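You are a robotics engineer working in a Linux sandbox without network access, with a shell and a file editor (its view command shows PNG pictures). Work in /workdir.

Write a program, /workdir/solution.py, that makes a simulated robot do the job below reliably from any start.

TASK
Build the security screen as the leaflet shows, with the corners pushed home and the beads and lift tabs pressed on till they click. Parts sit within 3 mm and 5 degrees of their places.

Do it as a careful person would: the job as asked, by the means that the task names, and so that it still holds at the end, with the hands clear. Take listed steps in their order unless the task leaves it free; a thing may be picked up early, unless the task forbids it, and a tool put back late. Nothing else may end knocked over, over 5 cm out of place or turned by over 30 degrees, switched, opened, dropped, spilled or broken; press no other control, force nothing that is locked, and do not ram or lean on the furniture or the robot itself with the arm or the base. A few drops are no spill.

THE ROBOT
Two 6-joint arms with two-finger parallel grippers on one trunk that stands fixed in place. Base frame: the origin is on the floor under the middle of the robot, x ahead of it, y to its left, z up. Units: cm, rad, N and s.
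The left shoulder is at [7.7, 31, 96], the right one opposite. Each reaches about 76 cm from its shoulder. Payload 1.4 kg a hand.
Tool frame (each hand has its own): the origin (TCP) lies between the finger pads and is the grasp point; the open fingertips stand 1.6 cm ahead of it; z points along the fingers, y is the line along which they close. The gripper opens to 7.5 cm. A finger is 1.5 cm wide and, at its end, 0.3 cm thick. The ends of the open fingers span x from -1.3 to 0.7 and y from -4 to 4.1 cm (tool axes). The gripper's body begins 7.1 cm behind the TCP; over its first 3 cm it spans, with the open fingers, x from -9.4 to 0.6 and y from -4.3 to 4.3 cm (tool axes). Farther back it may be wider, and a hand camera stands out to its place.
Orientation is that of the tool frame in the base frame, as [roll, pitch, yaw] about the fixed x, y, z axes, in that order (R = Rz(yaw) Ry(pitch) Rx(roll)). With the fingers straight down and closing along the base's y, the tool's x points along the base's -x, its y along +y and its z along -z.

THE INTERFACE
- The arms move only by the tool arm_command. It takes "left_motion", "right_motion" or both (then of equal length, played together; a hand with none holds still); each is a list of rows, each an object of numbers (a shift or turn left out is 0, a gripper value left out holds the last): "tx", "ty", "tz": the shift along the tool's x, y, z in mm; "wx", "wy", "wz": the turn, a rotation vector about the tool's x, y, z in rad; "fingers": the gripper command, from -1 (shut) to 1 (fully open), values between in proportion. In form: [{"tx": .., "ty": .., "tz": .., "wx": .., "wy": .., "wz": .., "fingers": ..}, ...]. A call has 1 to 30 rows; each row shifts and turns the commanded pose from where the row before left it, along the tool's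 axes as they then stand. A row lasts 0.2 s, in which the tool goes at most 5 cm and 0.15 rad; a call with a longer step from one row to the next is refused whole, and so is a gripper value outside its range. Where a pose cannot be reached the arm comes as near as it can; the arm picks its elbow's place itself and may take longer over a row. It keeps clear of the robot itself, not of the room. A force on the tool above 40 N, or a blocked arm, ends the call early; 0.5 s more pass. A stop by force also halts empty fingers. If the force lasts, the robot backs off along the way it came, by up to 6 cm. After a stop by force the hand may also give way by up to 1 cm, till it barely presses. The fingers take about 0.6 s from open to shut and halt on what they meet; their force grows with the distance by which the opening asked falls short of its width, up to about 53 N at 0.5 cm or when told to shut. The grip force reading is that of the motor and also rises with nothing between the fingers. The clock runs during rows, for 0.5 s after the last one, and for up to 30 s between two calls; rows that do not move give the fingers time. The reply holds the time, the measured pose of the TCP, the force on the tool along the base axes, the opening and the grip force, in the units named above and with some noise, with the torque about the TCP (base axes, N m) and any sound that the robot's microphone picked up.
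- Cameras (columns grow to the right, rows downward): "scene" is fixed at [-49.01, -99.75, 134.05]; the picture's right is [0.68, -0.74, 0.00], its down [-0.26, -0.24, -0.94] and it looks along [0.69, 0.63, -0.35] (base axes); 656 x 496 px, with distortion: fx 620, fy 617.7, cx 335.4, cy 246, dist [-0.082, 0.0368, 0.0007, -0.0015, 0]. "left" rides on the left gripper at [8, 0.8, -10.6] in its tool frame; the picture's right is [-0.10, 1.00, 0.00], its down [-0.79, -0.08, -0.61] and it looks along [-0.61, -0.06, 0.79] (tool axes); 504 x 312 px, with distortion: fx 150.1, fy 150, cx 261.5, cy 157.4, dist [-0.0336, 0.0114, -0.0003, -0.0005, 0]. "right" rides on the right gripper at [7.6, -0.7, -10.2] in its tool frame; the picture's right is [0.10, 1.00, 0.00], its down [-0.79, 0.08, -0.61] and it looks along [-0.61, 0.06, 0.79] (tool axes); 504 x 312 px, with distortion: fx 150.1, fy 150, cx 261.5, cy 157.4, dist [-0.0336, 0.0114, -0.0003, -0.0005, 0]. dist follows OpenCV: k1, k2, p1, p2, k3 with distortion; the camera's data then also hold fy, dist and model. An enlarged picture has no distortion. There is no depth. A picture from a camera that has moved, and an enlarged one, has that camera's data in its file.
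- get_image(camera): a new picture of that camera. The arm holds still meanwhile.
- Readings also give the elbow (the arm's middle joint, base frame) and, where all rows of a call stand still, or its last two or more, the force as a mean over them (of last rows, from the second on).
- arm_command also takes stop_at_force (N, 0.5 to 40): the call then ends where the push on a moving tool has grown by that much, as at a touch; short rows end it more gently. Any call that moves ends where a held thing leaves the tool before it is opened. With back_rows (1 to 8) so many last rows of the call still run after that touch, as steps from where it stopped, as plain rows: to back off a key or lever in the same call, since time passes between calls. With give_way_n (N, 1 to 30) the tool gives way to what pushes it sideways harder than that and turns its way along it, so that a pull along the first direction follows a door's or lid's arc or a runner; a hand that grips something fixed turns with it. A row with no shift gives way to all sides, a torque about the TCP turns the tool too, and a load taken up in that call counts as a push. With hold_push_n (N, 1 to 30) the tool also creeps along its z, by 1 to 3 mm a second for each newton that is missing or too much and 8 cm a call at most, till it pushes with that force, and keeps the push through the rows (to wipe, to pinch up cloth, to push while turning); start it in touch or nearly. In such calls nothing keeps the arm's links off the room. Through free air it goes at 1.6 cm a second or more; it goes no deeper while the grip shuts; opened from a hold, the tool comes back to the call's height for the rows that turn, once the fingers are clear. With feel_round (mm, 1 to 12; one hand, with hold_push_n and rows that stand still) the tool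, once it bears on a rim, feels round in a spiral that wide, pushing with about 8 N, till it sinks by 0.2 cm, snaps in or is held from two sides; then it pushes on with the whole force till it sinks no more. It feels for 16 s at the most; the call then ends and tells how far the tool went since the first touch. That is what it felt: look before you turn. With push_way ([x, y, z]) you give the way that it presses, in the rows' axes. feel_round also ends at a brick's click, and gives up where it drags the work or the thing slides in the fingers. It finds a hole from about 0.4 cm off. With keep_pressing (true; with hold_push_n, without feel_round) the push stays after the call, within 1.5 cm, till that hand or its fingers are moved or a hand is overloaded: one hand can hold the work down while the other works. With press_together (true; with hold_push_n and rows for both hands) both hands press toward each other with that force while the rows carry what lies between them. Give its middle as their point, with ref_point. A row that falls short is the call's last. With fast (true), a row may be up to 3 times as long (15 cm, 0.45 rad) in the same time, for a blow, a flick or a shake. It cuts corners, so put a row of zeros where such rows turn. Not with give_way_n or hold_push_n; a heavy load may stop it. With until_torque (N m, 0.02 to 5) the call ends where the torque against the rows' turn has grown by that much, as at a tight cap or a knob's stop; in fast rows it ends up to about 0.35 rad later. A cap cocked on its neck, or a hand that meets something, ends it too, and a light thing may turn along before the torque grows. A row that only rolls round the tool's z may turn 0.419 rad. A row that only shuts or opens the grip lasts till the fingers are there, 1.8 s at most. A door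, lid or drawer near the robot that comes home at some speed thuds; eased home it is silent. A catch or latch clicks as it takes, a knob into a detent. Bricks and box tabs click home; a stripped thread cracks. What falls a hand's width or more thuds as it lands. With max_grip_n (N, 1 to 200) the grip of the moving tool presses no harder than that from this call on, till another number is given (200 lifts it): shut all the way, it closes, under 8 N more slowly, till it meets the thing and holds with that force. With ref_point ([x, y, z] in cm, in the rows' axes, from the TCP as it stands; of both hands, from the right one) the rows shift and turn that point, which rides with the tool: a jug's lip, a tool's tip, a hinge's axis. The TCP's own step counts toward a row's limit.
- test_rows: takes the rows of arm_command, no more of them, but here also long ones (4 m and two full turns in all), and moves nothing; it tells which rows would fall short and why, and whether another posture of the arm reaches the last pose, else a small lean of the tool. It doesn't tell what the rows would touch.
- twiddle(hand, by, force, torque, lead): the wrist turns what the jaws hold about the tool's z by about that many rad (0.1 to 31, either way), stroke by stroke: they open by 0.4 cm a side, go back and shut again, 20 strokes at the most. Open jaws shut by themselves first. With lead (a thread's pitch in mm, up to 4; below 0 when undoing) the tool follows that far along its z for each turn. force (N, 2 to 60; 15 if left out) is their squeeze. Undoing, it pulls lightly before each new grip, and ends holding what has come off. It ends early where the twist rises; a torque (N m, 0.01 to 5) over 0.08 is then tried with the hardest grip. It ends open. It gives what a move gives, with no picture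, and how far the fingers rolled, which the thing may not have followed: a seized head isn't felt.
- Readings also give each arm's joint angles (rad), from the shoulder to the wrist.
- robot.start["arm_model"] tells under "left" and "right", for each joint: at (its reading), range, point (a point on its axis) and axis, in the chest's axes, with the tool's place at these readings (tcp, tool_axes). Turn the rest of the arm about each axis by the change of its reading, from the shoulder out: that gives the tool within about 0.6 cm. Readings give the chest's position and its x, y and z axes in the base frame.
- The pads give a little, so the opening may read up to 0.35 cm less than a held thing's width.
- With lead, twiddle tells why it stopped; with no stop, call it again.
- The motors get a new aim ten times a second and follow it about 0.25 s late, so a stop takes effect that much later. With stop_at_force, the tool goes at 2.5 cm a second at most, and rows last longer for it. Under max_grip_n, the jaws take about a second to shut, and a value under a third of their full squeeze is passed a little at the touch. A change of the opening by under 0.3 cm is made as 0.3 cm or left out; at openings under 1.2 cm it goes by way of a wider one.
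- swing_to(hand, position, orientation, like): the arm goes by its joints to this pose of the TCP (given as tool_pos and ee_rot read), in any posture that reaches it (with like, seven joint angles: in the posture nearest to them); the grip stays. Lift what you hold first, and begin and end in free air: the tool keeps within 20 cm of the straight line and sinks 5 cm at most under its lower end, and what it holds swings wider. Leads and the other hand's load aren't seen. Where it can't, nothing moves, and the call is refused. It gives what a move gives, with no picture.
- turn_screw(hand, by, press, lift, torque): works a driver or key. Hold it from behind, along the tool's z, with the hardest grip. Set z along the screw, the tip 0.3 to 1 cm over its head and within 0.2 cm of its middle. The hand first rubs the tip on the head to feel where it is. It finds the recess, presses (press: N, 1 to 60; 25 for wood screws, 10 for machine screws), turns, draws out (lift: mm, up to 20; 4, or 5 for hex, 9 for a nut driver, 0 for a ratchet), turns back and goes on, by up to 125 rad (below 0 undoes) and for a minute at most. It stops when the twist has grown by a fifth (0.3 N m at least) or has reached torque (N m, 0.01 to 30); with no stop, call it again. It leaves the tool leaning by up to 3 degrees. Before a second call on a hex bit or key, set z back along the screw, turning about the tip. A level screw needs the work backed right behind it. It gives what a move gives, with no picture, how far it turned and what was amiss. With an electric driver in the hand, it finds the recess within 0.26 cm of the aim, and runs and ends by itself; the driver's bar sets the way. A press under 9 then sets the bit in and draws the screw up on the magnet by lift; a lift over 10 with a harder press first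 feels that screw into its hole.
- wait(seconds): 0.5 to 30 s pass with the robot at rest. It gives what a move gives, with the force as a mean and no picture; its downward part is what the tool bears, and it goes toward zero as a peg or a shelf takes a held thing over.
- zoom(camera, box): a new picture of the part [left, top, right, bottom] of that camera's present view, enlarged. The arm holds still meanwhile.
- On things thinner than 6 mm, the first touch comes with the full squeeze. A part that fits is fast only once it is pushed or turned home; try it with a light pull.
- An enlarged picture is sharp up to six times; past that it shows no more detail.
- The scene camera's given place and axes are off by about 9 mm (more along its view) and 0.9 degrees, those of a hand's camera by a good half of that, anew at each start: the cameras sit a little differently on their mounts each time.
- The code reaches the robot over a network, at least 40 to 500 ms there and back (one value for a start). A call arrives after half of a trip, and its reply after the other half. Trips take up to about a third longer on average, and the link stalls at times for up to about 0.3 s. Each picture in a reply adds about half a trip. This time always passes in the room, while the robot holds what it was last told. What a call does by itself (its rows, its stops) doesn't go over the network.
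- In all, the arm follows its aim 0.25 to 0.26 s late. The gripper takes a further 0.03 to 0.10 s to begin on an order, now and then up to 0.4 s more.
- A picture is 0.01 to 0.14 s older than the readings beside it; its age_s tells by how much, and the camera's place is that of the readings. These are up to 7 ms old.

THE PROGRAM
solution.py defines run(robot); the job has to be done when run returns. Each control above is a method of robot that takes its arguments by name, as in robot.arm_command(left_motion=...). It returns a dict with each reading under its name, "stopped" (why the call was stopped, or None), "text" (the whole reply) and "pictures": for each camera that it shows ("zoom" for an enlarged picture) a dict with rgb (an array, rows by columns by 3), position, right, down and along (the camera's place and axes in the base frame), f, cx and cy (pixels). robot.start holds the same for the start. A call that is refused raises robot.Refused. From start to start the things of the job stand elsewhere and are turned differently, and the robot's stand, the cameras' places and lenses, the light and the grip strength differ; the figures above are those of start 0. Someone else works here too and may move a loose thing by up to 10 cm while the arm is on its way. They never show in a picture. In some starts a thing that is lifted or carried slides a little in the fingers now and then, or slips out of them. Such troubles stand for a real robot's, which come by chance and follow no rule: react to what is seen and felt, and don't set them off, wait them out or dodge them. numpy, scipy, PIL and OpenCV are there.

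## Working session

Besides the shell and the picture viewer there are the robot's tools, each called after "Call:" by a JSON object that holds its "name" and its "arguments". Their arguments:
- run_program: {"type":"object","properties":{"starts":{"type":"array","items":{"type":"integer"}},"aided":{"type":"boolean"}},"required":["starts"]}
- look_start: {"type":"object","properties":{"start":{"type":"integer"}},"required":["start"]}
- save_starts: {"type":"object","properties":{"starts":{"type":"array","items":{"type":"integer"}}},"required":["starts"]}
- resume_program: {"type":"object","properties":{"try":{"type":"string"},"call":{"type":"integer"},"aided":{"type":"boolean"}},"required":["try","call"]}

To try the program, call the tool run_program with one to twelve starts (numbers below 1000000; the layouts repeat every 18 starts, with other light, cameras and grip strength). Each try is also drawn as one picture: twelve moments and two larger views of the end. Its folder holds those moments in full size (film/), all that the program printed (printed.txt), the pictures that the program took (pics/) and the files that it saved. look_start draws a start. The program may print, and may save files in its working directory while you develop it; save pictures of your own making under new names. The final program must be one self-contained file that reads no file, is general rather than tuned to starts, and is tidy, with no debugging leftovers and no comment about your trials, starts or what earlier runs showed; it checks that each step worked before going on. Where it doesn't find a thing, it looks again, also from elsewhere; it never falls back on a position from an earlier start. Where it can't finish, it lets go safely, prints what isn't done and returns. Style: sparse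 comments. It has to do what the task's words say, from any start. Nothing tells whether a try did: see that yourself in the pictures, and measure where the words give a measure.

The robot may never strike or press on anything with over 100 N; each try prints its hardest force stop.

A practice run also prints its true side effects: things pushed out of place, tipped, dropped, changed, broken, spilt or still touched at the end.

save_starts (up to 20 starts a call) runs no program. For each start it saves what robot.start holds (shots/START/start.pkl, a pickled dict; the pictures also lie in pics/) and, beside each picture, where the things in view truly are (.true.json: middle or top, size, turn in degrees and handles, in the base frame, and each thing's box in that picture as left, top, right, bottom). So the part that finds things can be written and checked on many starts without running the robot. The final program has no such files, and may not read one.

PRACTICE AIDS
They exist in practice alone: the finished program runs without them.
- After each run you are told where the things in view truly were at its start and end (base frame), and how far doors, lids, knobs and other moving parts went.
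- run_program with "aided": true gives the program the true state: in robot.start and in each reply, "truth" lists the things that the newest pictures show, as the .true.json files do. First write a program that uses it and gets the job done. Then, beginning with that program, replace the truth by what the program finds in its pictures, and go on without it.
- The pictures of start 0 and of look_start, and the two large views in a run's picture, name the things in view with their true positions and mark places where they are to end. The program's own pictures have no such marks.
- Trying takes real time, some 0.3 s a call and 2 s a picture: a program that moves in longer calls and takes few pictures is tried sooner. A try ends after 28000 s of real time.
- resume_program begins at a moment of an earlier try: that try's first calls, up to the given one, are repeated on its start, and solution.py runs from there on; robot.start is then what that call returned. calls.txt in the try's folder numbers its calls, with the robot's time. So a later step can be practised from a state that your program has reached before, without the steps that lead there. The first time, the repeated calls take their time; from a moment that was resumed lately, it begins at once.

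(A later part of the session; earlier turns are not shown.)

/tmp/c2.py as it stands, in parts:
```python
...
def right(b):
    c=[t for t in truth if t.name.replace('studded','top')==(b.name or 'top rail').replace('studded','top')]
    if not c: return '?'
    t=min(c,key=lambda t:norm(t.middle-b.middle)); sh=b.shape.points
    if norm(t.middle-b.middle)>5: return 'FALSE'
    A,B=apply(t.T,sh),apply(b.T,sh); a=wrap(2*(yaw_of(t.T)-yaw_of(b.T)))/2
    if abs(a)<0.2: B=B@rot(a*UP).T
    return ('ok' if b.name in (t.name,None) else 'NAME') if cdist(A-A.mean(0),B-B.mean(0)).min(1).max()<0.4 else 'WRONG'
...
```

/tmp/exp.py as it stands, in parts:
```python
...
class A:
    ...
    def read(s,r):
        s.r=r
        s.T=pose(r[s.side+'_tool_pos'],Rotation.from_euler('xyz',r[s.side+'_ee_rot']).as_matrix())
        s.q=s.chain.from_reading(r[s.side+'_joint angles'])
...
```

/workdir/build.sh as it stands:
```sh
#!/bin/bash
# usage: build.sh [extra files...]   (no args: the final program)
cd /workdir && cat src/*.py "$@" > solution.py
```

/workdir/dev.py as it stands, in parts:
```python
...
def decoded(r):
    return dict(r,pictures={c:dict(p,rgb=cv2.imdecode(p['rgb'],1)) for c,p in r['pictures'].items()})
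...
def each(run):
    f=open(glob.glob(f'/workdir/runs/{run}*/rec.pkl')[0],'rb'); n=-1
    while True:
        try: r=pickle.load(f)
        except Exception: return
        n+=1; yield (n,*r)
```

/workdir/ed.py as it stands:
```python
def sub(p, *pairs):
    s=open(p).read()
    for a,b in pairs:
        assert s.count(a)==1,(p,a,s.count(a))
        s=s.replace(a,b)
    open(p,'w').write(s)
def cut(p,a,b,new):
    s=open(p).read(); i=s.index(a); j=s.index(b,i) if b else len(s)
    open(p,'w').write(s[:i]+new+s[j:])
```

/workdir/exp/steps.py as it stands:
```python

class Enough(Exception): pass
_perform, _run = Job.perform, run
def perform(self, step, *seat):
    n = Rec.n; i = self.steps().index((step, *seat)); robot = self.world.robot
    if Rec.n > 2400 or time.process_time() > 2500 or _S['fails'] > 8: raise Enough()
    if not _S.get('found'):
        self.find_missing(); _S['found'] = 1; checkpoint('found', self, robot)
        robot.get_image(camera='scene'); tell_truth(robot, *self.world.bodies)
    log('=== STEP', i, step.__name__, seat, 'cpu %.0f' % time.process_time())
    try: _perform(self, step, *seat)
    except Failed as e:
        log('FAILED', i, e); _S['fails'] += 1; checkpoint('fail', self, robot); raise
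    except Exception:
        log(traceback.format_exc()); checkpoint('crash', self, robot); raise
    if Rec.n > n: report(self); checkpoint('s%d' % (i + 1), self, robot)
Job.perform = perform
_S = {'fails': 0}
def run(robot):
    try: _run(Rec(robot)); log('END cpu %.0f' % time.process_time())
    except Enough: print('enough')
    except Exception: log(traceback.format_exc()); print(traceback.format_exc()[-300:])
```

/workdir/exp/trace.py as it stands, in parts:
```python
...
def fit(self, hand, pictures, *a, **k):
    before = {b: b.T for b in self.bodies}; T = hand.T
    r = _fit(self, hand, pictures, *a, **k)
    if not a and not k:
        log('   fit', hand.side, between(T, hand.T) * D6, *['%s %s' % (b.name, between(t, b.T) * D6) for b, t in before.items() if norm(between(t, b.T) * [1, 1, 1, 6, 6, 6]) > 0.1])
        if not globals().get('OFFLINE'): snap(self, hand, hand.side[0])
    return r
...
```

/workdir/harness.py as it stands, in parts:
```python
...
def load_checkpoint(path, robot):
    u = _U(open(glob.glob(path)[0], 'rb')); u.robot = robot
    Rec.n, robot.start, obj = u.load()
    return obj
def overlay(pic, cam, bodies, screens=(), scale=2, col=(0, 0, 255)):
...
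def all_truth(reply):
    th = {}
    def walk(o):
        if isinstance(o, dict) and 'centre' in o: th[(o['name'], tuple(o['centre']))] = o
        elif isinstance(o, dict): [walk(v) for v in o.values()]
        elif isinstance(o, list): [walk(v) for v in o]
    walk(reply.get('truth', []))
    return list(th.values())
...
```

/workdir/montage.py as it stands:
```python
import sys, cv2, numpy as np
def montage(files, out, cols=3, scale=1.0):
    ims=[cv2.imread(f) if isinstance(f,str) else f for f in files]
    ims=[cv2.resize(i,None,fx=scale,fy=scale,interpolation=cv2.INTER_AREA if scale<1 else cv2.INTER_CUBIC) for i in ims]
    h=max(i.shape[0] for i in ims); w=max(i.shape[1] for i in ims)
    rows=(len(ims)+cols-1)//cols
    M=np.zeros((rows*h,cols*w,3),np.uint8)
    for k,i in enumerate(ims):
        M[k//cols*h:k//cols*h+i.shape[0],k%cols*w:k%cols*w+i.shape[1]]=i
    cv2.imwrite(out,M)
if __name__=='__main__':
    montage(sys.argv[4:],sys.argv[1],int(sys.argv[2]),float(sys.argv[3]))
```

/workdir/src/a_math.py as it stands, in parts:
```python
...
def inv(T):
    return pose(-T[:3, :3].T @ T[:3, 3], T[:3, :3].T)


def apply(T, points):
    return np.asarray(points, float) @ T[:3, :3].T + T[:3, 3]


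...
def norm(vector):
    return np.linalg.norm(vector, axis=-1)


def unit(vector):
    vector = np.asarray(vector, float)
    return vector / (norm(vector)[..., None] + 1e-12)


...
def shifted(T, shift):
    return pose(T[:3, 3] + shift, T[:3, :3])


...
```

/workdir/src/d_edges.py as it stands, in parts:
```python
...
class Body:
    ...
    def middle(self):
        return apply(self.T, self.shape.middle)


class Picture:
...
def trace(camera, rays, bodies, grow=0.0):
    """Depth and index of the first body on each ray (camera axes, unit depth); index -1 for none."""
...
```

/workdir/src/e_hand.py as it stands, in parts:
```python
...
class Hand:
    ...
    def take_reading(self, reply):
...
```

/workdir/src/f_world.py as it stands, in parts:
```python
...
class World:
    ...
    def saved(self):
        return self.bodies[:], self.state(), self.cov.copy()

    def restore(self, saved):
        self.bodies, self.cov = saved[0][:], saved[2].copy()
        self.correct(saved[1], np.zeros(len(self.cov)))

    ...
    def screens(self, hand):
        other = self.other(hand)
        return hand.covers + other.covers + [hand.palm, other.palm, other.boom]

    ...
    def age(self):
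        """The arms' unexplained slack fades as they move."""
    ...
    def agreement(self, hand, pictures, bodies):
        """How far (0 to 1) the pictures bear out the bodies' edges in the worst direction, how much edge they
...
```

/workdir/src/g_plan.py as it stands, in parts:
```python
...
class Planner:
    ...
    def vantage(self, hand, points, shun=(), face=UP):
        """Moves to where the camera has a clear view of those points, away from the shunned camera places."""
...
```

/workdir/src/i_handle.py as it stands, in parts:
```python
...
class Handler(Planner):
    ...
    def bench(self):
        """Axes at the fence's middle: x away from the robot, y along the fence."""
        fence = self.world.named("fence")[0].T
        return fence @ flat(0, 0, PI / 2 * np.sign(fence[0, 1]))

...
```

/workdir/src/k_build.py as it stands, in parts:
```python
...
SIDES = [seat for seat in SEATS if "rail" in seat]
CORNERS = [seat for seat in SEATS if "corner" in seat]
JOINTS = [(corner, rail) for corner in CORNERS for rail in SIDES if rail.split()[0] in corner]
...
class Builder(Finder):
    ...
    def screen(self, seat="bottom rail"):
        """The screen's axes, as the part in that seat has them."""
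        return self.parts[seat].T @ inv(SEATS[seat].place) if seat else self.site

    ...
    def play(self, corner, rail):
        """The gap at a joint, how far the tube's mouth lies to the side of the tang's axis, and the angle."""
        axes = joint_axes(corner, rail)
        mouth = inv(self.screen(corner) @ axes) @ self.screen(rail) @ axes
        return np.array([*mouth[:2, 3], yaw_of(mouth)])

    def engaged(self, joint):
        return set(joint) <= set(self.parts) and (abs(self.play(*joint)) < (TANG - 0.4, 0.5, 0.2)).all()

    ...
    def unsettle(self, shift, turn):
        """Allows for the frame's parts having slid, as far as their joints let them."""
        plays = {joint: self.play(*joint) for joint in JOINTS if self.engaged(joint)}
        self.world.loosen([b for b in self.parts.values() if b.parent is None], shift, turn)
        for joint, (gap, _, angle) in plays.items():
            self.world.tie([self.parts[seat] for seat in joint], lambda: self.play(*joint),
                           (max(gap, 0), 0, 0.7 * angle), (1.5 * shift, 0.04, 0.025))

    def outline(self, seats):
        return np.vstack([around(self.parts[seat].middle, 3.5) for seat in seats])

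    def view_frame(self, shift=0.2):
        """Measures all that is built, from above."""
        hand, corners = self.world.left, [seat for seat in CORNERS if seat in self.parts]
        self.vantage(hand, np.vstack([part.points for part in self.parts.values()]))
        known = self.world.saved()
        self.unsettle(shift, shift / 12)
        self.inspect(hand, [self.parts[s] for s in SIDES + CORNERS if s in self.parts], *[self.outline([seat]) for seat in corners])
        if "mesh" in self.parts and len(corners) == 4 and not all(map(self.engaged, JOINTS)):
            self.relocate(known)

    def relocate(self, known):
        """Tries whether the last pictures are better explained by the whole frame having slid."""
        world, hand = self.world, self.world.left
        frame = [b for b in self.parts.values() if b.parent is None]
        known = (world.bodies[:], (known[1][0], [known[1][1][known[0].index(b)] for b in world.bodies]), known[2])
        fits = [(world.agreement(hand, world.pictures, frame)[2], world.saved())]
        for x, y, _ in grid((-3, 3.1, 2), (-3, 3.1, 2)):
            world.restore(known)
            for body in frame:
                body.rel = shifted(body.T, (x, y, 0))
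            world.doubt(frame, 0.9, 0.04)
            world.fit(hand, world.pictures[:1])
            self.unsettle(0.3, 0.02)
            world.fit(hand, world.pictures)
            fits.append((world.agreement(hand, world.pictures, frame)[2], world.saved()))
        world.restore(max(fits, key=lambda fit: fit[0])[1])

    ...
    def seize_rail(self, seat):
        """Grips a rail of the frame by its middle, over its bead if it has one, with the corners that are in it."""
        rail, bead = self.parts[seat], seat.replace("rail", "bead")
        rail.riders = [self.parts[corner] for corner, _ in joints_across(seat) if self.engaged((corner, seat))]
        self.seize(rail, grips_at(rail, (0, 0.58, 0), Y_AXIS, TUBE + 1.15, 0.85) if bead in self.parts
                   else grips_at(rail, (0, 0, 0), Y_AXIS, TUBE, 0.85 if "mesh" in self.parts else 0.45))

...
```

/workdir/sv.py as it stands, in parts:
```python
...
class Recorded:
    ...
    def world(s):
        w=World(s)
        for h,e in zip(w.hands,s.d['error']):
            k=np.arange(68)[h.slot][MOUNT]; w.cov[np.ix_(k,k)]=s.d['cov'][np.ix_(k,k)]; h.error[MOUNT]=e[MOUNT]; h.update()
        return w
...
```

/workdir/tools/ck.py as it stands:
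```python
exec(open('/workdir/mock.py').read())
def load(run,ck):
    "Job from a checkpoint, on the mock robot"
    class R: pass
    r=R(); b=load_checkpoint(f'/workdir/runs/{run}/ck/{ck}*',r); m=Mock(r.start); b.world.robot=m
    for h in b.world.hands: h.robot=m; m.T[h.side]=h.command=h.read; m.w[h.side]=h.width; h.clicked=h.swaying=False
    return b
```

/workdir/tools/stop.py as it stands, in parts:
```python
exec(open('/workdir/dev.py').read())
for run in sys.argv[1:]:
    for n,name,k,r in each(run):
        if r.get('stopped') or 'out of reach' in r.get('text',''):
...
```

```bash
cd /workdir && python3 - <<'E'
exec(open('ed.py').read())
sub('src/k_build.py',("        known = (world.bodies[:], (known[1][0], [known[1][1][known[0].index(b)] for b in world.bodies]), known[2])\n",""))
E
cat > /tmp/c.py <<'E'
exec(open('/workdir/tools/ck.py').read())
b=load('032_start109','1645')
w=b.world; pics=[]; truth={}
for n,name,k,r in each('032_start109'):
    if n>1758: break
    if n<1740: continue
    if name!='zoom': w.left.take_reading(r); w.right.take_reading(r); pics=[]
    else:
        pics.append(Picture(decoded(r)['pictures']['zoom']))
    for t in all_truth(r): truth[(t['name'],tuple(np.round(np.array(t['centre'])/3)))]=t
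print(len(pics))
for t in truth.values():
    if 'rail' in t['name']: print(t['name'],t['centre'],t['yaw'])
w.age()
base=w.saved()
for extra in ((0,0),(1,1.5),(-1,-3),(-4,2),(1.5,0)):
    w.restore(base)
    for p in b.parts.values():
        if p.parent is None: p.rel=shifted(p.T,(*extra,0))
    w.pictures=pics
    known=w.saved()
    b.unsettle(0.2,0.2/12); w.fit(w.left,pics)
    print(extra,[round(b.play(*j)[0],2) for j in JOINTS])
    t=time.time(); b.relocate(known); print(round(time.time()-t,1),[round(b.play(*j)[0],2) for j in JOINTS],[np.round(b.parts[s].middle[:2],1).tolist() for s in SIDES])
E
python3 /tmp/c.py 2>&1 | sed 's/np.float64//g' | tail -30
```

```text
[1645 0]    fit left [ 0.01 -0.01 -0.01 -0.01  0.01 -0.01] short rail [ 0.04  0.14  0.   -0.   -0.    1.91] corner [0.2  0.65 0.   0.   0.   1.97] corner [ 0.   -0.1   0.   -0.   -0.    0.95] top rail [ 0.64  0.72  0.   -0.   -0.    1.88] corner [ 0.1  -0.08  0.    0.   -0.    1.13] short rail [ 0.07  0.27  0.   -0.   -0.    2.35] mesh [ 0.04 -0.18  0.    0.    0.   -0.54] brown bead [ 0.04 -0.11  0.    0.    0.   -0.54] short bead [ 0.14  0.28  0.   -0.    0.    2.35] corner [ 1.05  0.49  0.    0.   -0.    1.9 ] studded rail [ 0.04 -0.09  0.   -0.    0.   -0.54] short bead [-0.02  0.14  0.   -0.   -0.    1.91]
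[1645 0]    fit left [ 0.   -0.01 -0.02 -0.09 -0.04 -0.04] short rail [-1.53 -0.8   0.    0.   -0.   -2.12] corner [-0.54 -1.12  0.    0.    0.   -2.12] corner [-1.54 -0.45  0.   -0.    0.   -2.13] top rail [-1.02 -1.14  0.   -0.    0.   -2.16] corner [-0.56 -0.42  0.    0.   -0.   -2.12] short rail [-0.55 -0.77  0.   -0.   -0.   -2.12] mesh [-1.05 -0.79  0.    0.    0.   -2.16] brown bead [-1.05 -0.49  0.    0.    0.   -2.16] short bead [-0.61 -0.77  0.    0.   -0.   -2.12] corner [-1.51 -1.15  0.   -0.   -0.   -2.14] studded rail [-1.05 -0.43  0.   -0.   -0.   -2.16] short bead [-1.47 -0.8   0.   -0.   -0.   -2.12]
[1645 0]    fit left [ 0.01 -0.02 -0.01 -0.02  0.02 -0.  ] short rail [ 0.04  0.12  0.   -0.   -0.    1.92] corner [ 0.17  0.64  0.   -0.   -0.    2.06] corner [ 0.   -0.12  0.   -0.   -0.    1.  ] top rail [ 0.63  0.7   0.    0.   -0.    1.94] corner [ 0.1  -0.1   0.    0.   -0.    1.15] short rail [ 0.07  0.26  0.    0.   -0.    2.36] mesh [ 0.04 -0.2   0.    0.    0.   -0.52] brown bead [ 0.04 -0.13  0.    0.    0.   -0.52] short bead [ 0.13  0.26  0.   -0.    0.    2.36] corner [ 1.06  0.48  0.   -0.    0.    1.92] studded rail [ 0.04 -0.11  0.   -0.    0.   -0.52] short bead [-0.01  0.12  0.   -0.   -0.    1.92]
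[1645 0]    fit left [ 0.   -0.   -0.02 -0.09 -0.04 -0.04] short rail [-1.51 -2.79  0.    0.   -0.   -2.09] corner [-0.54 -3.1   0.    0.    0.   -2.09] corner [-1.53 -2.44  0.    0.    0.   -2.1 ] top rail [-1.02 -3.12  0.    0.   -0.   -2.13] corner [-0.56 -2.41  0.    0.   -0.   -2.09] short rail [-0.55 -2.76  0.    0.   -0.   -2.1 ] mesh [-1.04 -2.78  0.    0.    0.   -2.13] brown bead [-1.04 -2.48  0.    0.    0.   -2.13] short bead [-0.61 -2.76  0.    0.   -0.   -2.1 ] corner [-1.5  -3.13  0.   -0.    0.   -2.11] studded rail [-1.04 -2.42  0.   -0.   -0.   -2.13] short bead [-1.46 -2.78  0.    0.   -0.   -2.09]
[1645 0]    fit left [ 0.01 -0.02 -0.01 -0.02  0.02 -0.  ] short rail [ 0.03  0.11  0.   -0.   -0.    1.89] corner [ 0.18  0.63  0.   -0.   -0.    2.03] corner [-0.01 -0.13  0.    0.    0.    0.94] top rail [ 0.63  0.69  0.   -0.    0.    1.91] corner [ 0.1  -0.1   0.    0.   -0.    1.12] short rail [0.07 0.26 0.   0.   0.   2.34] mesh [ 0.03 -0.21  0.    0.    0.   -0.55] brown bead [ 0.03 -0.13  0.    0.    0.   -0.55] short bead [ 0.13  0.26  0.   -0.    0.    2.34] corner [ 1.05  0.46  0.    0.   -0.    1.91] studded rail [ 0.03 -0.11  0.   -0.    0.   -0.55] short bead [-0.03  0.11  0.   -0.   -0.    1.89]
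[1645 0]    fit left [ 0.01 -0.01 -0.   -0.07 -0.02 -0.04] short rail [-0.28  0.35  0.   -0.   -0.    1.95] corner [-1.18  0.66  0.   -0.   -0.    1.96] corner [-0.27  0.03  0.   -0.    0.    1.95] top rail [-0.73  0.66  0.    0.   -0.    1.96] corner [-1.16  0.    0.    0.    0.    1.94] short rail [-1.17  0.33  0.    0.   -0.    1.98] mesh [-0.73  0.34  0.   -0.   -0.    1.97] brown bead [-0.72  0.07  0.   -0.   -0.    1.97] short bead [-1.12  0.33  0.   -0.    0.    1.98] corner [-0.29  0.67  0.    0.   -0.    1.97] studded rail [-0.72  0.01  0.   -0.   -0.    1.97] short bead [-0.33  0.35  0.   -0.   -0.    1.95]
[1645 0]    fit left [-0.02 -0.01  0.07  0.06 -0.04 -0.02] short rail [-0.37  0.01  0.    0.   -0.   -1.46] corner [-1.07 -0.27  0.   -0.    0.   -0.43] corner [ 0.03  0.24  0.   -0.    0.   -0.81] top rail [-1.08 -0.2   0.   -0.   -0.    0.21] corner [ 0.2  -0.07  0.   -0.    0.   -0.05] short rail [-0.37 -0.16  0.    0.    0.   -0.44] mesh [ 0.15  0.13  0.    0.    0.   -0.36] brown bead [ 0.15  0.18  0.    0.    0.   -0.36] short bead [-0.38 -0.17  0.    0.   -0.   -0.44] corner [-1.04 -0.25  0.    0.    0.   -0.48] studded rail [ 0.15  0.19  0.    0.    0.   -0.36] short bead [-0.33  0.01  0.    0.   -0.   -1.46]
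[1645 0]    fit left [ 0.01 -0.02 -0.03 -0.1  -0.04 -0.03] short rail [-0.37  1.43  0.   -0.   -0.    1.  ] corner [-0.83  1.59  0.    0.   -0.    1.01] corner [-0.37  1.26  0.    0.   -0.    1.03] top rail [-0.6   1.59  0.   -0.    0.    1.  ] corner [-0.83  1.26  0.    0.   -0.    1.01] short rail [-0.83  1.42  0.   -0.   -0.    1.  ] mesh [-0.6   1.43  0.   -0.   -0.    1.01] brown bead [-0.6   1.29  0.   -0.   -0.    1.01] short bead [-0.8   1.43  0.   -0.    0.    1.  ] corner [-0.38  1.6   0.    0.   -0.    1.02] studded rail [-0.6   1.26  0.   -0.   -0.    1.01] short bead [-0.4   1.43  0.   -0.   -0.    1.  ]
[1645 0]    fit left [ 0.   -0.01  0.02  0.    0.01 -0.01] short rail [ 0.23 -0.02  0.   -0.   -0.   -0.92] corner [ 0.47  0.04  0.    0.    0.   -0.74] corner [ 0.08  0.1   0.    0.   -0.    0.03] top rail [ 0.25 -0.06  0.    0.   -0.   -1.05] corner [ 0.26  0.25  0.   -0.    0.   -0.61] short rail [ 0.22  0.15  0.   -0.   -0.   -0.72] mesh [ 0.15 -0.12  0.    0.    0.   -0.43] brown bead [ 0.14 -0.06  0.    0.    0.   -0.43] short bead [ 0.2   0.14  0.    0.   -0.   -0.72] corner [ 0.04 -0.16  0.    0.    0.   -0.71] studded rail [ 0.14 -0.05  0.   -0.   -0.   -0.43] short bead [ 0.25 -0.01  0.   -0.   -0.   -0.92]
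[1645 0]    fit left [ 0.01 -0.01 -0.02 -0.09 -0.06 -0.06] short rail [-2.33 -0.6   0.   -0.   -0.    0.53] corner [-2.57 -0.52  0.    0.    0.    0.54] corner [-2.32 -0.69  0.   -0.   -0.    0.51] top rail [-2.45 -0.52  0.    0.   -0.    0.52] corner [-2.56 -0.69  0.   -0.    0.    0.5 ] short rail [-2.57 -0.6   0.    0.   -0.    0.52] mesh [-2.45 -0.6   0.   -0.   -0.    0.54] brown bead [-2.45 -0.68  0.   -0.   -0.    0.54] short bead [-2.55 -0.6   0.   -0.    0.    0.52] corner [-2.33 -0.52  0.   -0.    0.    0.54] studded rail [-2.44 -0.69  0.   -0.   -0.    0.54] short bead [-2.34 -0.61  0.   -0.   -0.    0.53]
[1645 0]    fit left [ 0.01 -0.01 -0.02 -0.02  0.04  0.  ] short rail [-1.16 -0.08  0.   -0.   -0.   -0.78] corner [ 0.2   0.05  0.    0.    0.   -0.39] corner [-1.21  0.12  0.    0.    0.   -1.69] top rail [ 0.06  0.08  0.   -0.    0.   -0.76] corner [ 0.11  0.17  0.    0.   -0.   -1.47] short rail [ 0.1   0.09  0.   -0.   -0.   -0.29] mesh [-0.55 -0.38  0.    0.    0.   -3.23] brown bead [-0.56  0.06  0.    0.    0.   -3.23] short bead [ 0.09  0.09  0.    0.   -0.   -0.29] corner [-0.12 -0.14  0.    0.    0.   -0.86] studded rail [-0.56  0.15  0.    0.    0.   -3.23] short bead [-1.13 -0.08  0.   -0.   -0.   -0.78]
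[1645 0]    fit left [ 0.   -0.01 -0.02 -0.09 -0.05 -0.04] short rail [-0.17 -2.57  0.   -0.   -0.    0.45] corner [-0.38 -2.5   0.    0.   -0.    0.45] corner [-0.17 -2.65  0.    0.    0.    0.45] top rail [-0.28 -2.5   0.    0.   -0.    0.45] corner [-0.38 -2.65  0.    0.    0.    0.46] short rail [-0.38 -2.57  0.   -0.   -0.    0.44] mesh [-0.28 -2.57  0.   -0.   -0.    0.45] brown bead [-0.27 -2.64  0.   -0.   -0.    0.45] short bead [-0.36 -2.57  0.   -0.    0.    0.44] corner [-0.17 -2.5   0.   -0.   -0.    0.46] studded rail [-0.27 -2.65  0.   -0.   -0.    0.45] short bead [-0.18 -2.57  0.   -0.   -0.    0.45]
[1645 0]    fit left [-0.   -0.01  0.   -0.01  0.   -0.  ] short rail [ 0.25  0.    0.   -0.   -0.   -0.45] corner [ 0.01  0.13  0.    0.    0.   -0.18] corner [-0.08  0.07  0.   -0.    0.   -0.22] corner [-0.03  0.16  0.    0.    0.   -0.06] short rail [ 0.01  0.16  0.    0.    0.   -0.14] mesh [-0.04 -0.15  0.    0.    0.   -0.14] brown bead [-0.04 -0.13  0.    0.    0.   -0.14] short bead [ 0.01  0.16  0.    0.   -0.   -0.14] corner [-0.08 -0.06  0.    0.    0.   -0.03] studded rail [-0.04 -0.12  0.   -0.   -0.   -0.14] short bead [ 0.27  0.    0.   -0.   -0.   -0.45]
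[1645 0]    fit left [ 0.   -0.02  0.01 -0.07 -0.05 -0.04] short rail [-0.24  0.38  0.   -0.   -0.    0.46] corner [-0.46  0.45  0.   -0.   -0.    0.46] corner [-0.24  0.3   0.   -0.   -0.    0.47] top rail [-0.35  0.45  0.    0.    0.    0.47] corner [-0.45  0.29  0.    0.    0.    0.46] short rail [-0.45  0.37  0.   -0.   -0.    0.47] mesh [-0.35  0.37  0.   -0.   -0.    0.46] brown bead [-0.35  0.31  0.   -0.   -0.    0.46] short bead [-0.44  0.37  0.   -0.    0.    0.47] corner [-0.24  0.45  0.   -0.   -0.    0.47] studded rail [-0.35  0.3   0.   -0.   -0.    0.46] short bead [-0.26  0.37  0.   -0.   -0.    0.46]
[1645 0]    fit left [-0.02 -0.01  0.04  0.03 -0.01 -0.01] short rail [-0.23  0.07  0.   -0.   -0.    0.07] corner [-0.48  0.06  0.    0.   -0.    0.76] corner [-0.31  0.02  0.   -0.   -0.    0.3 ] top rail [-0.3   0.09  0.    0.   -0.    0.77] corner [-0.16 -0.26  0.    0.   -0.    0.5 ] short rail [-0.49 -0.09  0.    0.   -0.    1.  ] mesh [-0.23 -0.1   0.    0.    0.   -0.43] brown bead [-0.23 -0.04  0.    0.    0.   -0.43] short bead [-0.46 -0.09  0.   -0.    0.    1.  ] corner [-0.14  0.09  0.   -0.    0.    0.39] studded rail [-0.23 -0.03  0.    0.    0.   -0.43] short bead [-0.24  0.07  0.   -0.   -0.    0.07]
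[1645 0]    fit left [ 0.01 -0.02 -0.02 -0.1  -0.05 -0.04] short rail [-0.48  1.43  0.   -0.   -0.    0.25] corner [-0.6   1.48  0.   -0.   -0.    0.24] corner [-0.48  1.39  0.    0.   -0.    0.25] top rail [-0.54  1.48  0.    0.   -0.    0.25] corner [-0.6   1.4   0.   -0.    0.    0.26] short rail [-0.6   1.44  0.   -0.   -0.    0.24] mesh [-0.54  1.43  0.   -0.   -0.    0.25] brown bead [-0.54  1.4   0.   -0.   -0.    0.25] short bead [-0.59  1.44  0.   -0.    0.    0.24] corner [-0.49  1.47  0.    0.   -0.    0.25] studded rail [-0.54  1.39  0.   -0.   -0.    0.25] short bead [-0.49  1.43  0.   -0.   -0.    0.25]
[1645 0]    fit left [-0.01 -0.01  0.01  0.01 -0.02 -0.01] short rail [-0.75  0.01  0.   -0.   -0.   -0.27] corner [-0.46  0.16  0.    0.    0.   -0.39] corner [-0.31  0.07  0.    0.    0.   -0.2 ] top rail [-0.6   0.02  0.   -0.    0.   -0.66] corner [-0.21  0.2   0.   -0.   -0.   -0.2 ] short rail [-0.38  0.19  0.    0.    0.   -0.08] mesh [-0.25 -0.16  0.    0.    0.   -0.21] brown bead [-0.25 -0.13  0.    0.    0.   -0.21] short bead [-0.39  0.19  0.    0.   -0.   -0.08] corner [-0.74 -0.04  0.    0.    0.   -0.47] studded rail [-0.25 -0.13  0.    0.    0.   -0.21] short bead [-0.74  0.01  0.   -0.   -0.   -0.27]
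[1645 0]    fit left [ 0.   -0.01 -0.02 -0.09 -0.05 -0.05] short rail [-0.52 -0.54  0.   -0.   -0.    0.27] corner [-0.64 -0.5   0.    0.   -0.    0.27] corner [-0.52 -0.59  0.    0.    0.    0.28] top rail [-0.58 -0.5   0.    0.   -0.    0.27] corner [-0.64 -0.59  0.    0.    0.    0.28] short rail [-0.64 -0.54  0.   -0.    0.    0.26] mesh [-0.58 -0.54  0.   -0.   -0.    0.27] brown bead [-0.58 -0.58  0.   -0.   -0.    0.27] short bead [-0.64 -0.54  0.   -0.    0.    0.26] corner [-0.52 -0.5   0.   -0.   -0.    0.27] studded rail [-0.58 -0.59  0.   -0.   -0.    0.27] short bead [-0.53 -0.54  0.   -0.   -0.    0.27]
[1645 0]    fit left [-0.01 -0.02  0.02  0.01 -0.02 -0.01] short rail [-0.7  -0.01  0.   -0.   -0.   -0.32] corner [-0.36  0.14  0.   -0.   -0.   -0.49] corner [-0.3   0.06  0.    0.    0.   -0.29] top rail [-0.53 -0.    0.    0.    0.   -0.79] corner [-0.16  0.2   0.    0.   -0.   -0.27] short rail [-0.19  0.19  0.    0.    0.   -0.1 ] mesh [-0.22 -0.19  0.    0.    0.   -0.28] brown bead [-0.22 -0.15  0.    0.    0.   -0.28] short bead [-0.19  0.18  0.    0.   -0.   -0.1 ] corner [-0.69 -0.07  0.    0.   -0.   -0.56] studded rail [-0.22 -0.15  0.    0.    0.   -0.28] short bead [-0.69 -0.01  0.   -0.   -0.   -0.32]
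[1645 0]    fit left [ 0.   -0.01 -0.   -0.08 -0.05 -0.04] short rail [-0.64 -2.6   0.   -0.   -0.   -1.33] corner [-0.02 -2.81  0.    0.   -0.   -1.35] corner [-0.65 -2.38  0.    0.    0.   -1.36] top rail [-0.33 -2.82  0.   -0.    0.   -1.35] corner [-0.03 -2.36  0.    0.   -0.   -1.34] short rail [-0.03 -2.58  0.    0.   -0.   -1.35] mesh [-0.34 -2.59  0.    0.    0.   -1.35] brown bead [-0.34 -2.41  0.    0.    0.   -1.35] short bead [-0.06 -2.58  0.    0.   -0.   -1.35] corner [-0.63 -2.82  0.    0.    0.   -1.36] studded rail [-0.34 -2.37  0.   -0.   -0.   -1.35] short bead [-0.6  -2.6   0.   -0.   -0.   -1.33]
[1645 0]    fit left [-0.02 -0.02  0.01  0.   -0.03 -0.01] short rail [-0.58  0.05  0.   -0.   -0.    1.26] corner [-0.76  0.45  0.   -0.    0.    0.85] corner [-0.13 -0.14  0.    0.   -0.    1.  ] top rail [-0.66  0.28  0.   -0.   -0.    0.36] corner [-0.59 -0.02  0.    0.    0.    1.12] short rail [-0.67  0.23  0.   -0.   -0.    1.49] mesh [-0.37 -0.18  0.   -0.   -0.    1.08] brown bead [-0.37 -0.33  0.   -0.   -0.    1.08] short bead [-0.63  0.23  0.   -0.    0.    1.49] corner [-0.57  0.24  0.   -0.   -0.    0.71] studded rail [-0.37 -0.36  0.    0.    0.    1.08] short bead [-0.62  0.05  0.   -0.   -0.    1.26]
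[1645 0]    fit left [ 0.01 -0.01  0.   -0.07 -0.05 -0.06] short rail [-0.91  0.57  0.   -0.   -0.    2.37] corner [-1.99  0.94  0.    0.    0.    2.37] corner [-0.9   0.18  0.   -0.   -0.    2.36] top rail [-1.46  0.95  0.    0.    0.    2.37] corner [-1.97  0.15  0.    0.    0.    2.36] short rail [-1.99  0.55  0.   -0.   -0.    2.38] mesh [-1.46  0.56  0.   -0.   -0.    2.37] brown bead [-1.44  0.23  0.   -0.   -0.    2.37] short bead [-1.92  0.55  0.   -0.    0.    2.38] corner [-0.92  0.96  0.    0.   -0.    2.38] studded rail [-1.44  0.16  0.   -0.   -0.    2.37] short bead [-0.98  0.57  0.   -0.   -0.    2.37]
[1645 0]    fit left [-0.   -0.02  0.02  0.01  0.02  0.  ] short rail [-0.16 -0.03  0.   -0.   -0.   -1.32] corner [-0.24 -0.01  0.   -0.    0.    0.43] corner [ 0.02  0.17  0.   -0.    0.   -0.29] top rail [-0.2  -0.07  0.    0.   -0.    0.11] corner [-0.21 -0.31  0.    0.    0.    0.28] short rail [-0.29 -0.17  0.    0.   -0.    1.07] mesh [-0.1   0.22  0.   -0.   -0.    0.69] brown bead [-0.1   0.12  0.   -0.   -0.    0.69] short bead [-0.26 -0.16  0.   -0.    0.    1.07] corner [-0.18 -0.2   0.    0.    0.   -0.31] studded rail [-0.09  0.1   0.    0.    0.    0.69] short bead [-0.13 -0.02  0.   -0.   -0.   -1.32]
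[1645 0]    fit left [ 0.01 -0.02 -0.02 -0.09 -0.05 -0.05] short rail [-1.14  1.55  0.   -0.   -0.    1.07] corner [-1.62  1.72  0.   -0.   -0.    1.06] corner [-1.13  1.38  0.   -0.    0.    1.07] top rail [-1.38  1.73  0.    0.    0.    1.06] corner [-1.62  1.37  0.   -0.   -0.    1.06] short rail [-1.62  1.55  0.    0.   -0.    1.05] mesh [-1.38  1.55  0.   -0.   -0.    1.07] brown bead [-1.38  1.4   0.   -0.   -0.    1.07] short bead [-1.59  1.55  0.   -0.    0.    1.05] corner [-1.14  1.73  0.   -0.   -0.    1.07] studded rail [-1.37  1.37  0.   -0.   -0.    1.07] short bead [-1.17  1.55  0.   -0.   -0.    1.07]
[1645 0]    fit left [-0.   -0.02 -0.02 -0.01 -0.02 -0.01] short rail [-0.06 -0.05  0.   -0.   -0.   -0.93] corner [-0.14 -0.02  0.    0.    0.   -0.25] corner [-0.08  0.11  0.   -0.   -0.   -0.35] top rail [-0.14 -0.08  0.    0.   -0.    0.06] corner [-0.39  0.2   0.   -0.   -0.   -0.17] short rail [-0.4   0.09  0.    0.    0.   -0.83] mesh [-0.23  0.08  0.   -0.   -0.    0.88] brown bead [-0.22 -0.04  0.   -0.   -0.    0.88] short bead [-0.42  0.09  0.    0.   -0.   -0.83] corner [-0.13 -0.17  0.    0.   -0.   -0.25] studded rail [-0.22 -0.06  0.   -0.   -0.    0.88] short bead [-0.03 -0.05  0.   -0.   -0.   -0.93]
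[1645 0]    fit left [ 0.01 -0.01 -0.02 -0.09 -0.04 -0.04] short rail [-1.16 -0.43  0.   -0.   -0.    1.17] corner [-1.7  -0.25  0.   -0.    0.    1.17] corner [-1.16 -0.62  0.    0.   -0.    1.18] top rail [-1.43 -0.24  0.    0.    0.    1.17] corner [-1.69 -0.63  0.   -0.    0.    1.17] short rail [-1.7  -0.44  0.   -0.   -0.    1.16] mesh [-1.43 -0.43  0.   -0.   -0.    1.18] brown bead [-1.43 -0.6   0.   -0.   -0.    1.18] short bead [-1.66 -0.44  0.   -0.    0.    1.16] corner [-1.17 -0.24  0.   -0.   -0.    1.17] studded rail [-1.43 -0.63  0.   -0.   -0.    1.18] short bead [-1.2  -0.43  0.   -0.   -0.    1.17]
[1645 0]    fit left [-0.   -0.02 -0.01 -0.01 -0.01 -0.01] short rail [-0.14 -0.07  0.   -0.   -0.   -1.07] corner [-0.08 -0.04  0.    0.    0.   -0.44] corner [-0.15  0.11  0.   -0.   -0.   -0.42] top rail [-0.13 -0.11  0.   -0.    0.   -0.2 ] corner [-0.34  0.22  0.   -0.   -0.   -0.35] short rail [-0.31  0.09  0.    0.    0.   -0.93] mesh [-0.24  0.03  0.   -0.   -0.    0.58] brown bead [-0.23 -0.05  0.   -0.   -0.    0.58] short bead [-0.33  0.09  0.    0.   -0.   -0.93] corner [-0.18 -0.22  0.    0.    0.   -0.45] studded rail [-0.23 -0.07  0.   -0.   -0.    0.58] short bead [-0.11 -0.06  0.   -0.   -0.   -1.07]
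[1645 0]    fit left [-0.   -0.    0.02 -0.05 -0.05 -0.04] short rail [-1.38 -2.47  0.    0.   -0.   -3.05] corner [ 0.03 -2.94  0.    0.   -0.   -3.07] corner [-1.39 -1.96  0.   -0.    0.   -3.09] top rail [-0.67 -2.95  0.    0.    0.   -3.06] corner [-0.   -1.92  0.    0.    0.   -3.07] short rail [ 0.01 -2.43  0.   -0.   -0.   -3.05] mesh [-0.7  -2.45  0.    0.    0.   -3.07] brown bead [-0.7  -2.02  0.    0.    0.   -3.07] short bead [-0.07 -2.43  0.    0.   -0.   -3.05] corner [-1.36 -2.97  0.   -0.   -0.   -3.07] studded rail [-0.7  -1.94  0.   -0.   -0.   -3.07] short bead [-1.29 -2.47  0.   -0.   -0.   -3.05]
[1645 0]    fit left [-0.   -0.03 -0.06 -0.05 -0.02 -0.01] short rail [ 0.21 -0.04  0.   -0.   -0.    3.07] corner [-0.79  0.59  0.    0.    0.    2.66] corner [ 0.1  -0.52  0.   -0.    0.    2.54] top rail [-0.21  0.47  0.   -0.   -0.    2.56] corner [-0.67 -0.41  0.    0.   -0.    2.54] short rail [-0.84  0.1   0.    0.   -0.    3.11] mesh [-0.28 -0.43  0.   -0.   -0.    1.54] brown bead [-0.28 -0.64  0.   -0.   -0.    1.54] short bead [-0.75  0.1   0.   -0.    0.    3.11] corner [ 0.37  0.45  0.   -0.   -0.    2.66] studded rail [-0.28 -0.68  0.    0.    0.    1.54] short bead [ 0.13 -0.04  0.   -0.   -0.    3.07]
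8.0 [(-0.59), (0.18), (-0.2), (-0.22), (-0.16), (-0.28), (-0.0), (-0.32)] [[33.9, 35.8], [42.6, 47.9], [42.9, 23.9], [51.6, 36.2]]
```

```bash
cd /workdir && python3 /tmp/c.py 2>&1 | grep -v '^\[' | sed 's/np.float64//g' | tail -16 | cut -c1-200
```

```text
5
studded bottom rail [30.0, 35.9, 74.9] -91.0
plain top rail [48.5, 36.7, 74.7] 91.0
short screen rail [38.8, 23.7, 74.7] 2.0
short screen rail [39.1, 48.7, 74.7] -178.0
(0, 0) [(-0.48), (0.2), (-0.17), (0.03), (-0.02), (-0.35), (-0.04), (-0.35)]
7.5 [(-0.48), (0.2), (-0.17), (0.03), (-0.02), (-0.35), (-0.04), (-0.35)] [[32.4, 35.8], [41.2, 47.9], [41.8, 23.8], [50.4, 36.1]]
(1, 1.5) [(-0.39), (-0.02), (-0.49), (0.09), (-0.07), (-0.38), (0.04), (-0.39)]
7.3 [(-0.39), (-0.02), (-0.49), (0.09), (-0.07), (-0.38), (0.04), (-0.39)] [[33.5, 36.7], [42.2, 49.0], [42.8, 25.0], [51.4, 37.3]]
(-1, -3) [(0.05), (-0.2), (0.03), (0.1), (-0.38), (-0.14), (-0.34), (0.17)]
7.6 [(0.05), (-0.2), (0.03), (0.1), (-0.38), (-0.14), (-0.34), (0.17)] [[31.1, 32.8], [39.8, 45.3], [40.2, 20.5], [48.5, 33.2]]
(-4, 2) [(0.07), (-0.06), (-0.15), (-0.28), (0.08), (-0.26), (-0.5), (0.21)]
7.4 [(0.07), (-0.06), (-0.15), (-0.28), (0.08), (-0.26), (-0.5), (0.21)] [[28.6, 36.9], [36.3, 49.7], [38.3, 25.1], [46.0, 38.1]]
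(1.5, 0) [(-0.59), (0.18), (-0.2), (-0.22), (-0.16), (-0.28), (-0.0), (-0.32)]
7.3 [(-0.59), (0.18), (-0.2), (-0.22), (-0.16), (-0.28), (-0.0), (-0.32)] [[33.9, 35.8], [42.6, 47.9], [42.9, 23.9], [51.6, 36.2]]
```

```bash
cd /workdir && grep -n "def overlay" -A14 harness.py | head -30; sed -n '1742,1760p' runs/032_start109/calls.txt | tr '\n' ';'; ls runs/032_start109/ov | awk -F_ '$1>1740 && $1<1770' | head
```

```text
43:def overlay(pic, cam, bodies, screens=(), scale=2, col=(0, 0, 255)):
44-    im = cv2.resize(np.clip(pic.rgb[..., ::-1], 0, 255).astype(np.uint8), None, fx=scale, fy=scale, interpolation=cv2.INTER_CUBIC)
45-    bodies = [b for b in bodies if len(b.shape.edges)]
46-    if not bodies: return im
47-    own, local, owner, _ = segments(pic, cam, bodies, 6)
48-    px = pic.pixels(local); k = (local[..., 2] > 2).all(1) & pic.shows(px, -5).all(1); px, local = px[k], local[k]
49-    d, _ = trace(cam, pic.rays(px).reshape(-1, 3), bodies + list(screens), -0.01)
50-    k = (d.reshape(-1, 2) > local[..., 2]).all(1)
51-    for a, b in ((px[k] + 0.5) * scale - 0.5) * 16:
52-        cv2.line(im, tuple(map(int, a)), tuple(map(int, b)), col, 1, cv2.LINE_AA, 4)
53-    return im
54-def snap(world, hand, tag=''):
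55-    os.makedirs('ov', exist_ok=True)
56-    for i, p in enumerate(world.pictures):
57-        cv2.imwrite('ov/%04d_%s_%d.jpg' % (Rec.n, tag, i), overlay(p, hand.camera, world.bodies, world.screens(hand)))
1742 1638.5 s arm_command;1743 1639.4 s arm_command;1744 1640.2 s arm_command;1745 1641.1 s arm_command;1746 1642.1 s arm_command;1747 1643.5 s arm_command;1748 1648.3 s arm_command;1749 1649.4 s wait;1750 1649.5 s zoom;1751 1650.0 s zoom;1752 1653.5 s arm_command;1753 1654.6 s wait;1754 1654.8 s zoom;1755 1655.1 s zoom;1756 1655.3 s zoom;1757 1655.7 s zoom;1758 1655.8 s zoom;1759 1671.0 s arm_command;1760 1672.2 s wait;1750_l_0.jpg
1751_id.jpg
1758_l_0.jpg
1758_l_1.jpg
1758_l_2.jpg
1758_l_3.jpg
1758_l_4.jpg
1763_l_0.jpg
1763_l_1.jpg
1763_l_2.jpg
```

```bash
cd /workdir && cat > /tmp/c2.py <<'E'
exec(open('/tmp/c.py').read().split('base=w.saved()')[0])
w.pictures=pics
frame=[p for p in b.parts.values() if p.parent is None]
print('ev',w.agreement(w.left,pics,frame))
cv2.imwrite('/workdir/v/a.png',overlay(pics[0],w.left.camera,w.bodies,w.screens(w.left)))
E
python3 /tmp/c2.py 2>&1 | grep -v '^\[' | tail -2; python3 montage.py v/m.png 2 0.7 v/a.png runs/032_start109/ov/1758_l_0.jpg; ls v/m.png
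```

```text
short screen rail [39.1, 48.7, 74.7] -178.0
ev (1, 10, 1)
v/m.png
```

```bash
cd /workdir && python3 - <<'E'
s=open('/tmp/c.py').read()
s=s.replace("exec(open('/workdir/tools/ck.py').read())\nb=load('032_start109','1645')","exec(open('/workdir/dev.py').read())\nclass R: pass\nb=load_checkpoint('/workdir/runs/032_start109/ck/1645*',R())")
open('/tmp/c.py','w').write(s)
E
python3 /tmp/c.py 2>&1 | grep -v '^\[' | sed 's/np.float64//g' | tail -14 | cut -c1-200
```

```text
studded bottom rail [30.0, 35.9, 74.9] -91.0
plain top rail [48.5, 36.7, 74.7] 91.0
short screen rail [38.8, 23.7, 74.7] 2.0
short screen rail [39.1, 48.7, 74.7] -178.0
(0, 0) [(-0.48), (0.2), (-0.17), (0.03), (-0.02), (-0.35), (-0.04), (-0.35)]
8.0 [(0.03), (-0.02), (0.04), (0.03), (0.09), (-0.05), (1.02), (0.22)] [[29.9, 36.0], [39.0, 48.7], [38.7, 23.7], [48.3, 36.6]]
(1, 1.5) [(-0.39), (-0.02), (-0.49), (0.09), (-0.07), (-0.38), (0.04), (-0.39)]
7.9 [(0.03), (-0.02), (0.04), (0.03), (0.11), (-0.05), (1.02), (0.22)] [[29.9, 36.0], [39.0, 48.7], [38.7, 23.7], [48.3, 36.6]]
(-1, -3) [(0.05), (-0.2), (0.03), (0.1), (-0.38), (-0.14), (-0.34), (0.17)]
8.6 [(0.03), (-0.02), (0.04), (0.03), (0.11), (-0.06), (1.02), (0.22)] [[29.9, 36.0], [39.0, 48.7], [38.7, 23.7], [48.3, 36.6]]
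(-4, 2) [(0.07), (-0.06), (-0.15), (-0.28), (0.08), (-0.26), (-0.5), (0.21)]
8.7 [(0.03), (-0.02), (0.04), (0.03), (0.09), (-0.05), (1.02), (0.22)] [[29.9, 36.0], [39.0, 48.7], [38.7, 23.7], [48.3, 36.6]]
(1.5, 0) [(-0.59), (0.18), (-0.2), (-0.22), (-0.16), (-0.28), (-0.0), (-0.32)]
8.0 [(0.04), (-0.01), (0.04), (0.03), (0.09), (-0.05), (1.03), (0.22)] [[29.9, 36.0], [39.0, 48.7], [38.7, 23.8], [48.3, 36.6]]
```

```bash
cd /workdir && python3 - <<'E'
exec(open('ed.py').read())
sub('src/k_build.py',("""        if "mesh" in self.parts and len(corners) == 4 and not all(map(self.engaged, JOINTS)):
""","""        if "mesh" in self.parts and not all(self.engaged(joint) and self.play(*joint)[0] > -0.25 for joint in JOINTS):
"""))
E
cat tools/m3 | head -20; nproc; (time tools/m3 031_start95 031_start85 031_start93 031_start89 032_start105 032_start113 032_start109 032_start107) 2>&1 | cut -c1-260 | tail -20
```

```text
#!/bin/bash
cd /workdir; a=(); b=(); i=0; for r in "$@"; do if ((i++%2)); then a+=($r); else b+=($r); fi; done
(timeout 570 python3 tools/m3.py "${a[@]}" 2>&1 | tail -14 > /tmp/o1 &  timeout 570 python3 tools/m3.py "${b[@]}" 2>&1 | tail -14 > /tmp/o2; wait); cat /tmp/o1 /tmp/o2 | sed -E 's/ +/ /g; s/could not be gripped where it lay/RAKE/g' | cut -c1-330
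2
031_start85 [35. 7.] | F 3 the short rail RAKE [0. 0. 0.] 0 cost inf; [-1. -1. 32.] 18 cost 3.9; [-1. -1. 32.] 18 cost 3.9; [-1. -1. 32.] 18 cost 0.0; => step 22 t 1009 cpu 13 relays 7 standups 2
031_start89 [30. -3.] [-7. -1. 16.] 24 cost 4.9; [-1. -1. 24.] 18 cost 3.4; [-1. -1. 24.] 18 cost 3.4; [-1. -1. 24.] 15 cost 0.0; => step 22 t 967 cpu 11 relays 4 standups 2
032_start113 [35. 12.] [0. 0. 0.] 0 cost inf; [-4. -1. 32.] 21 cost 5.0; [-4. -1. 32.] 21 cost 5.0; [-4. -1. 32.] 18 cost 0.0; => step 22 t 1073 cpu 13 relays 9 standups 2
032_start107 [30. -3.] [-4. -1. 56.] 33 cost 5.5; [-1. -1. 24.] 18 cost 3.4; [-1. -1. 24.] 18 cost 3.4; [-1. -1. 24.] 21 cost 0.0; => step 22 t 962 cpu 11 relays 4 standups 2
031_start95 [35. 12.] [0. 0. 0.] 0 cost inf; [-4. -1. 32.] 21 cost 4.9; [-4. -1. 32.] 21 cost 5.0; [-4. -1. 32.] 18 cost 0.0; => step 22 t 1092 cpu 13 relays 9 standups 2
031_start93 [35. 7.] [-1. -1. 24.] 18 cost 3.8; [-1. -1. 24.] 18 cost 3.3; [-1. -1. 24.] 15 cost 0.0; => step 22 t 1071 cpu 13 relays 9 standups 3
032_start105 [35. -3.] [-1. -1. 16.] 18 cost 3.1; [-1. -1. 24.] 18 cost 3.1; [-1. -1. 16.] 18 cost 0.0; => step 22 t 1045 cpu 13 relays 6 standups 2
032_start109 [40. 7.] [-1. -1. 32.] 18 cost 3.6; [-1. -1. 24.] 18 cost 3.3; [-1. -1. 32.] 18 cost 0.1; | F 16 the short bead RAKE => step 22 t 1040 cpu 13 relays 8 standups 2

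real	0m56.258s
user	1m42.903s
sys	0m0.505s
```

```bash
cd /workdir && cat > /tmp/d.py <<'E'
exec(open('/workdir/tools/ck.py').read())
for run in sys.argv[1:]:
    ck=sorted(glob.glob(f'/workdir/runs/{run}/ck/*_s13.pkl'))[0].split('/')[-1][:4]
    out=[]
    for seat in SIDES:
        b=load(run,ck+'_s13'); w=b.world
        try:
            b.seize_rail(seat); b.vantage(w.right,b.outline(CORNERS))
            eye=w.right.camera[:3,3]-b.screen()[:3,3]
            pts=np.array([b.parts[c].middle for c in CORNERS]); loc=apply(inv(w.right.camera),pts)
            vis=(trace(w.right.camera,loc/loc[:,2:],w.screens(w.right))>loc[:,2]-1).sum() if 0 else (trace(w.right.camera,loc/loc[:,2:],w.screens(w.right),0.2)[1]<0).sum()
            out.append('%d/%d°/%d'%(norm(eye),np.degrees(np.arccos(unit(eye)[2])),vis))
        except Failed as e: out.append(str(e))
    print('R',run,np.round(b.bench[:2,3]),out)
E
python3 /tmp/d.py 032_start{100,101,102,103,105} 031_start{85,89,93,95} 2>&1 | grep '^R\|Error' | cut -c1-200 > /tmp/o1 & python3 /tmp/d.py 032_start{107,108,109,113,96,97,98,99} 2>&1 | grep '^R\|Error' | cut -c1-200; wait; cat /tmp/o1
```

```text
R 032_start107 [30. -3.] ['46/48°/3', '38/47°/4', '54/48°/3', '46/48°/4']
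R 032_start108 [40. -3.] ['46/48°/3', '38/47°/4', '54/48°/3', '38/56°/4']
R 032_start109 [40.  7.] ['38/56°/4', '46/48°/4', '54/48°/3', '54/48°/4']
R 032_start113 [35. 12.] ['46/56°/3', '38/56°/4', '54/56°/2', '38/56°/4']
R 032_start96 [35. -8.] ['46/48°/3', '38/47°/4', '54/48°/3', '46/48°/4']
IndexError: list index out of range
R 032_start100 [40. -3.] ['46/48°/3', '38/47°/4', '54/48°/3', '46/48°/4']
R 032_start101 [40.  2.] ['38/56°/4', '38/47°/4', '54/48°/3', '46/48°/4']
R 032_start102 [35.  7.] ['38/56°/4', '38/47°/4', '54/48°/3', '46/48°/4']
R 032_start103 [35.  7.] ['46/56°/3', '46/48°/4', '54/48°/3', '46/48°/4']
R 032_start105 [35. -3.] ['46/48°/3', '38/47°/4', '54/48°/3', '46/48°/4']
R 031_start85 [35.  7.] ['38/56°/4', '46/48°/4', '54/48°/3', '46/48°/4']
IndexError: list index out of range
```

```bash
cd /workdir && sed -i 's/^for run in sys.argv\[1:\]:/ARMS_APART=float(os.environ.get("AA",6.3))\nfor run in sys.argv[1:]:/' /tmp/d.py; AA=5.33 python3 /tmp/d.py 032_start{107,109,113,101,102} 2>&1 | grep '^R\|Error' | cut -c1-200
```

```text
R 032_start107 [30. -3.] ['46/48°/3', '38/47°/4', '54/48°/3', '46/48°/4']
R 032_start109 [40.  7.] ['38/56°/4', '46/48°/4', '54/48°/3', '46/48°/4']
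R 032_start113 [35. 12.] ['38/56°/3', '38/56°/4', '54/56°/2', '38/56°/4']
R 032_start101 [40.  2.] ['38/56°/4', '38/47°/4', '54/48°/3', '46/48°/4']
R 032_start102 [35.  7.] ['38/56°/4', '38/47°/4', '54/48°/3', '46/48°/4']
```

```bash
cd /workdir && cat exp/inject.py; grep -n "take_out\|set_aside\|roll_over" exp/trace.py exp/steps.py harness.py; grep -n "2400" exp/*.py harness.py
```

```text
# drills for the recovery code (practice only)
_drill = {}
_take_for = Job.take_for
def take_for(self, seat, *a):
    _take_for(self, seat, *a)
    if seat == 'top bead' and not _drill and int(abs(self.world.robot.start['left_tool_pos'][0]) * 100 + 0.5) % 3:
        _drill['done'] = 1; log('DRILL'); self.world.left.grip_width += 0.1
Job.take_for = take_for
exp/trace.py:27:traced(Job, 'vantage', 'touch', 'push_in', 'pick', 'put', 'relay', 'slide_on', 'hover', 'rake', 'recover', 'stand_up', 'take_out', 'roll_over', 'carry_top', 'set_aside')
exp/steps.py:6:    if Rec.n > 2400 or time.process_time() > 2500 or _S['fails'] > 8: raise Enough()
```

```bash
cd /workdir && sed -i 's/0.5) % 3:/0.5) % 3 == 0:/' exp/inject.py && sed -i 's/Rec.n > 2400/Rec.n > 3000/; s/_S\[.fails.\] > 8/_S["fails"] > 12/' exp/steps.py && ./build.sh harness.py exp/trace.py exp/inject.py exp/steps.py && python3 -c "import ast;ast.parse(open('solution.py').read())" && rm -rf old/src_033 && cp -r src old/src_033 && df -h /workdir | tail -1
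```

```text
/dev/vda        252G   39G   44G  47% /
```

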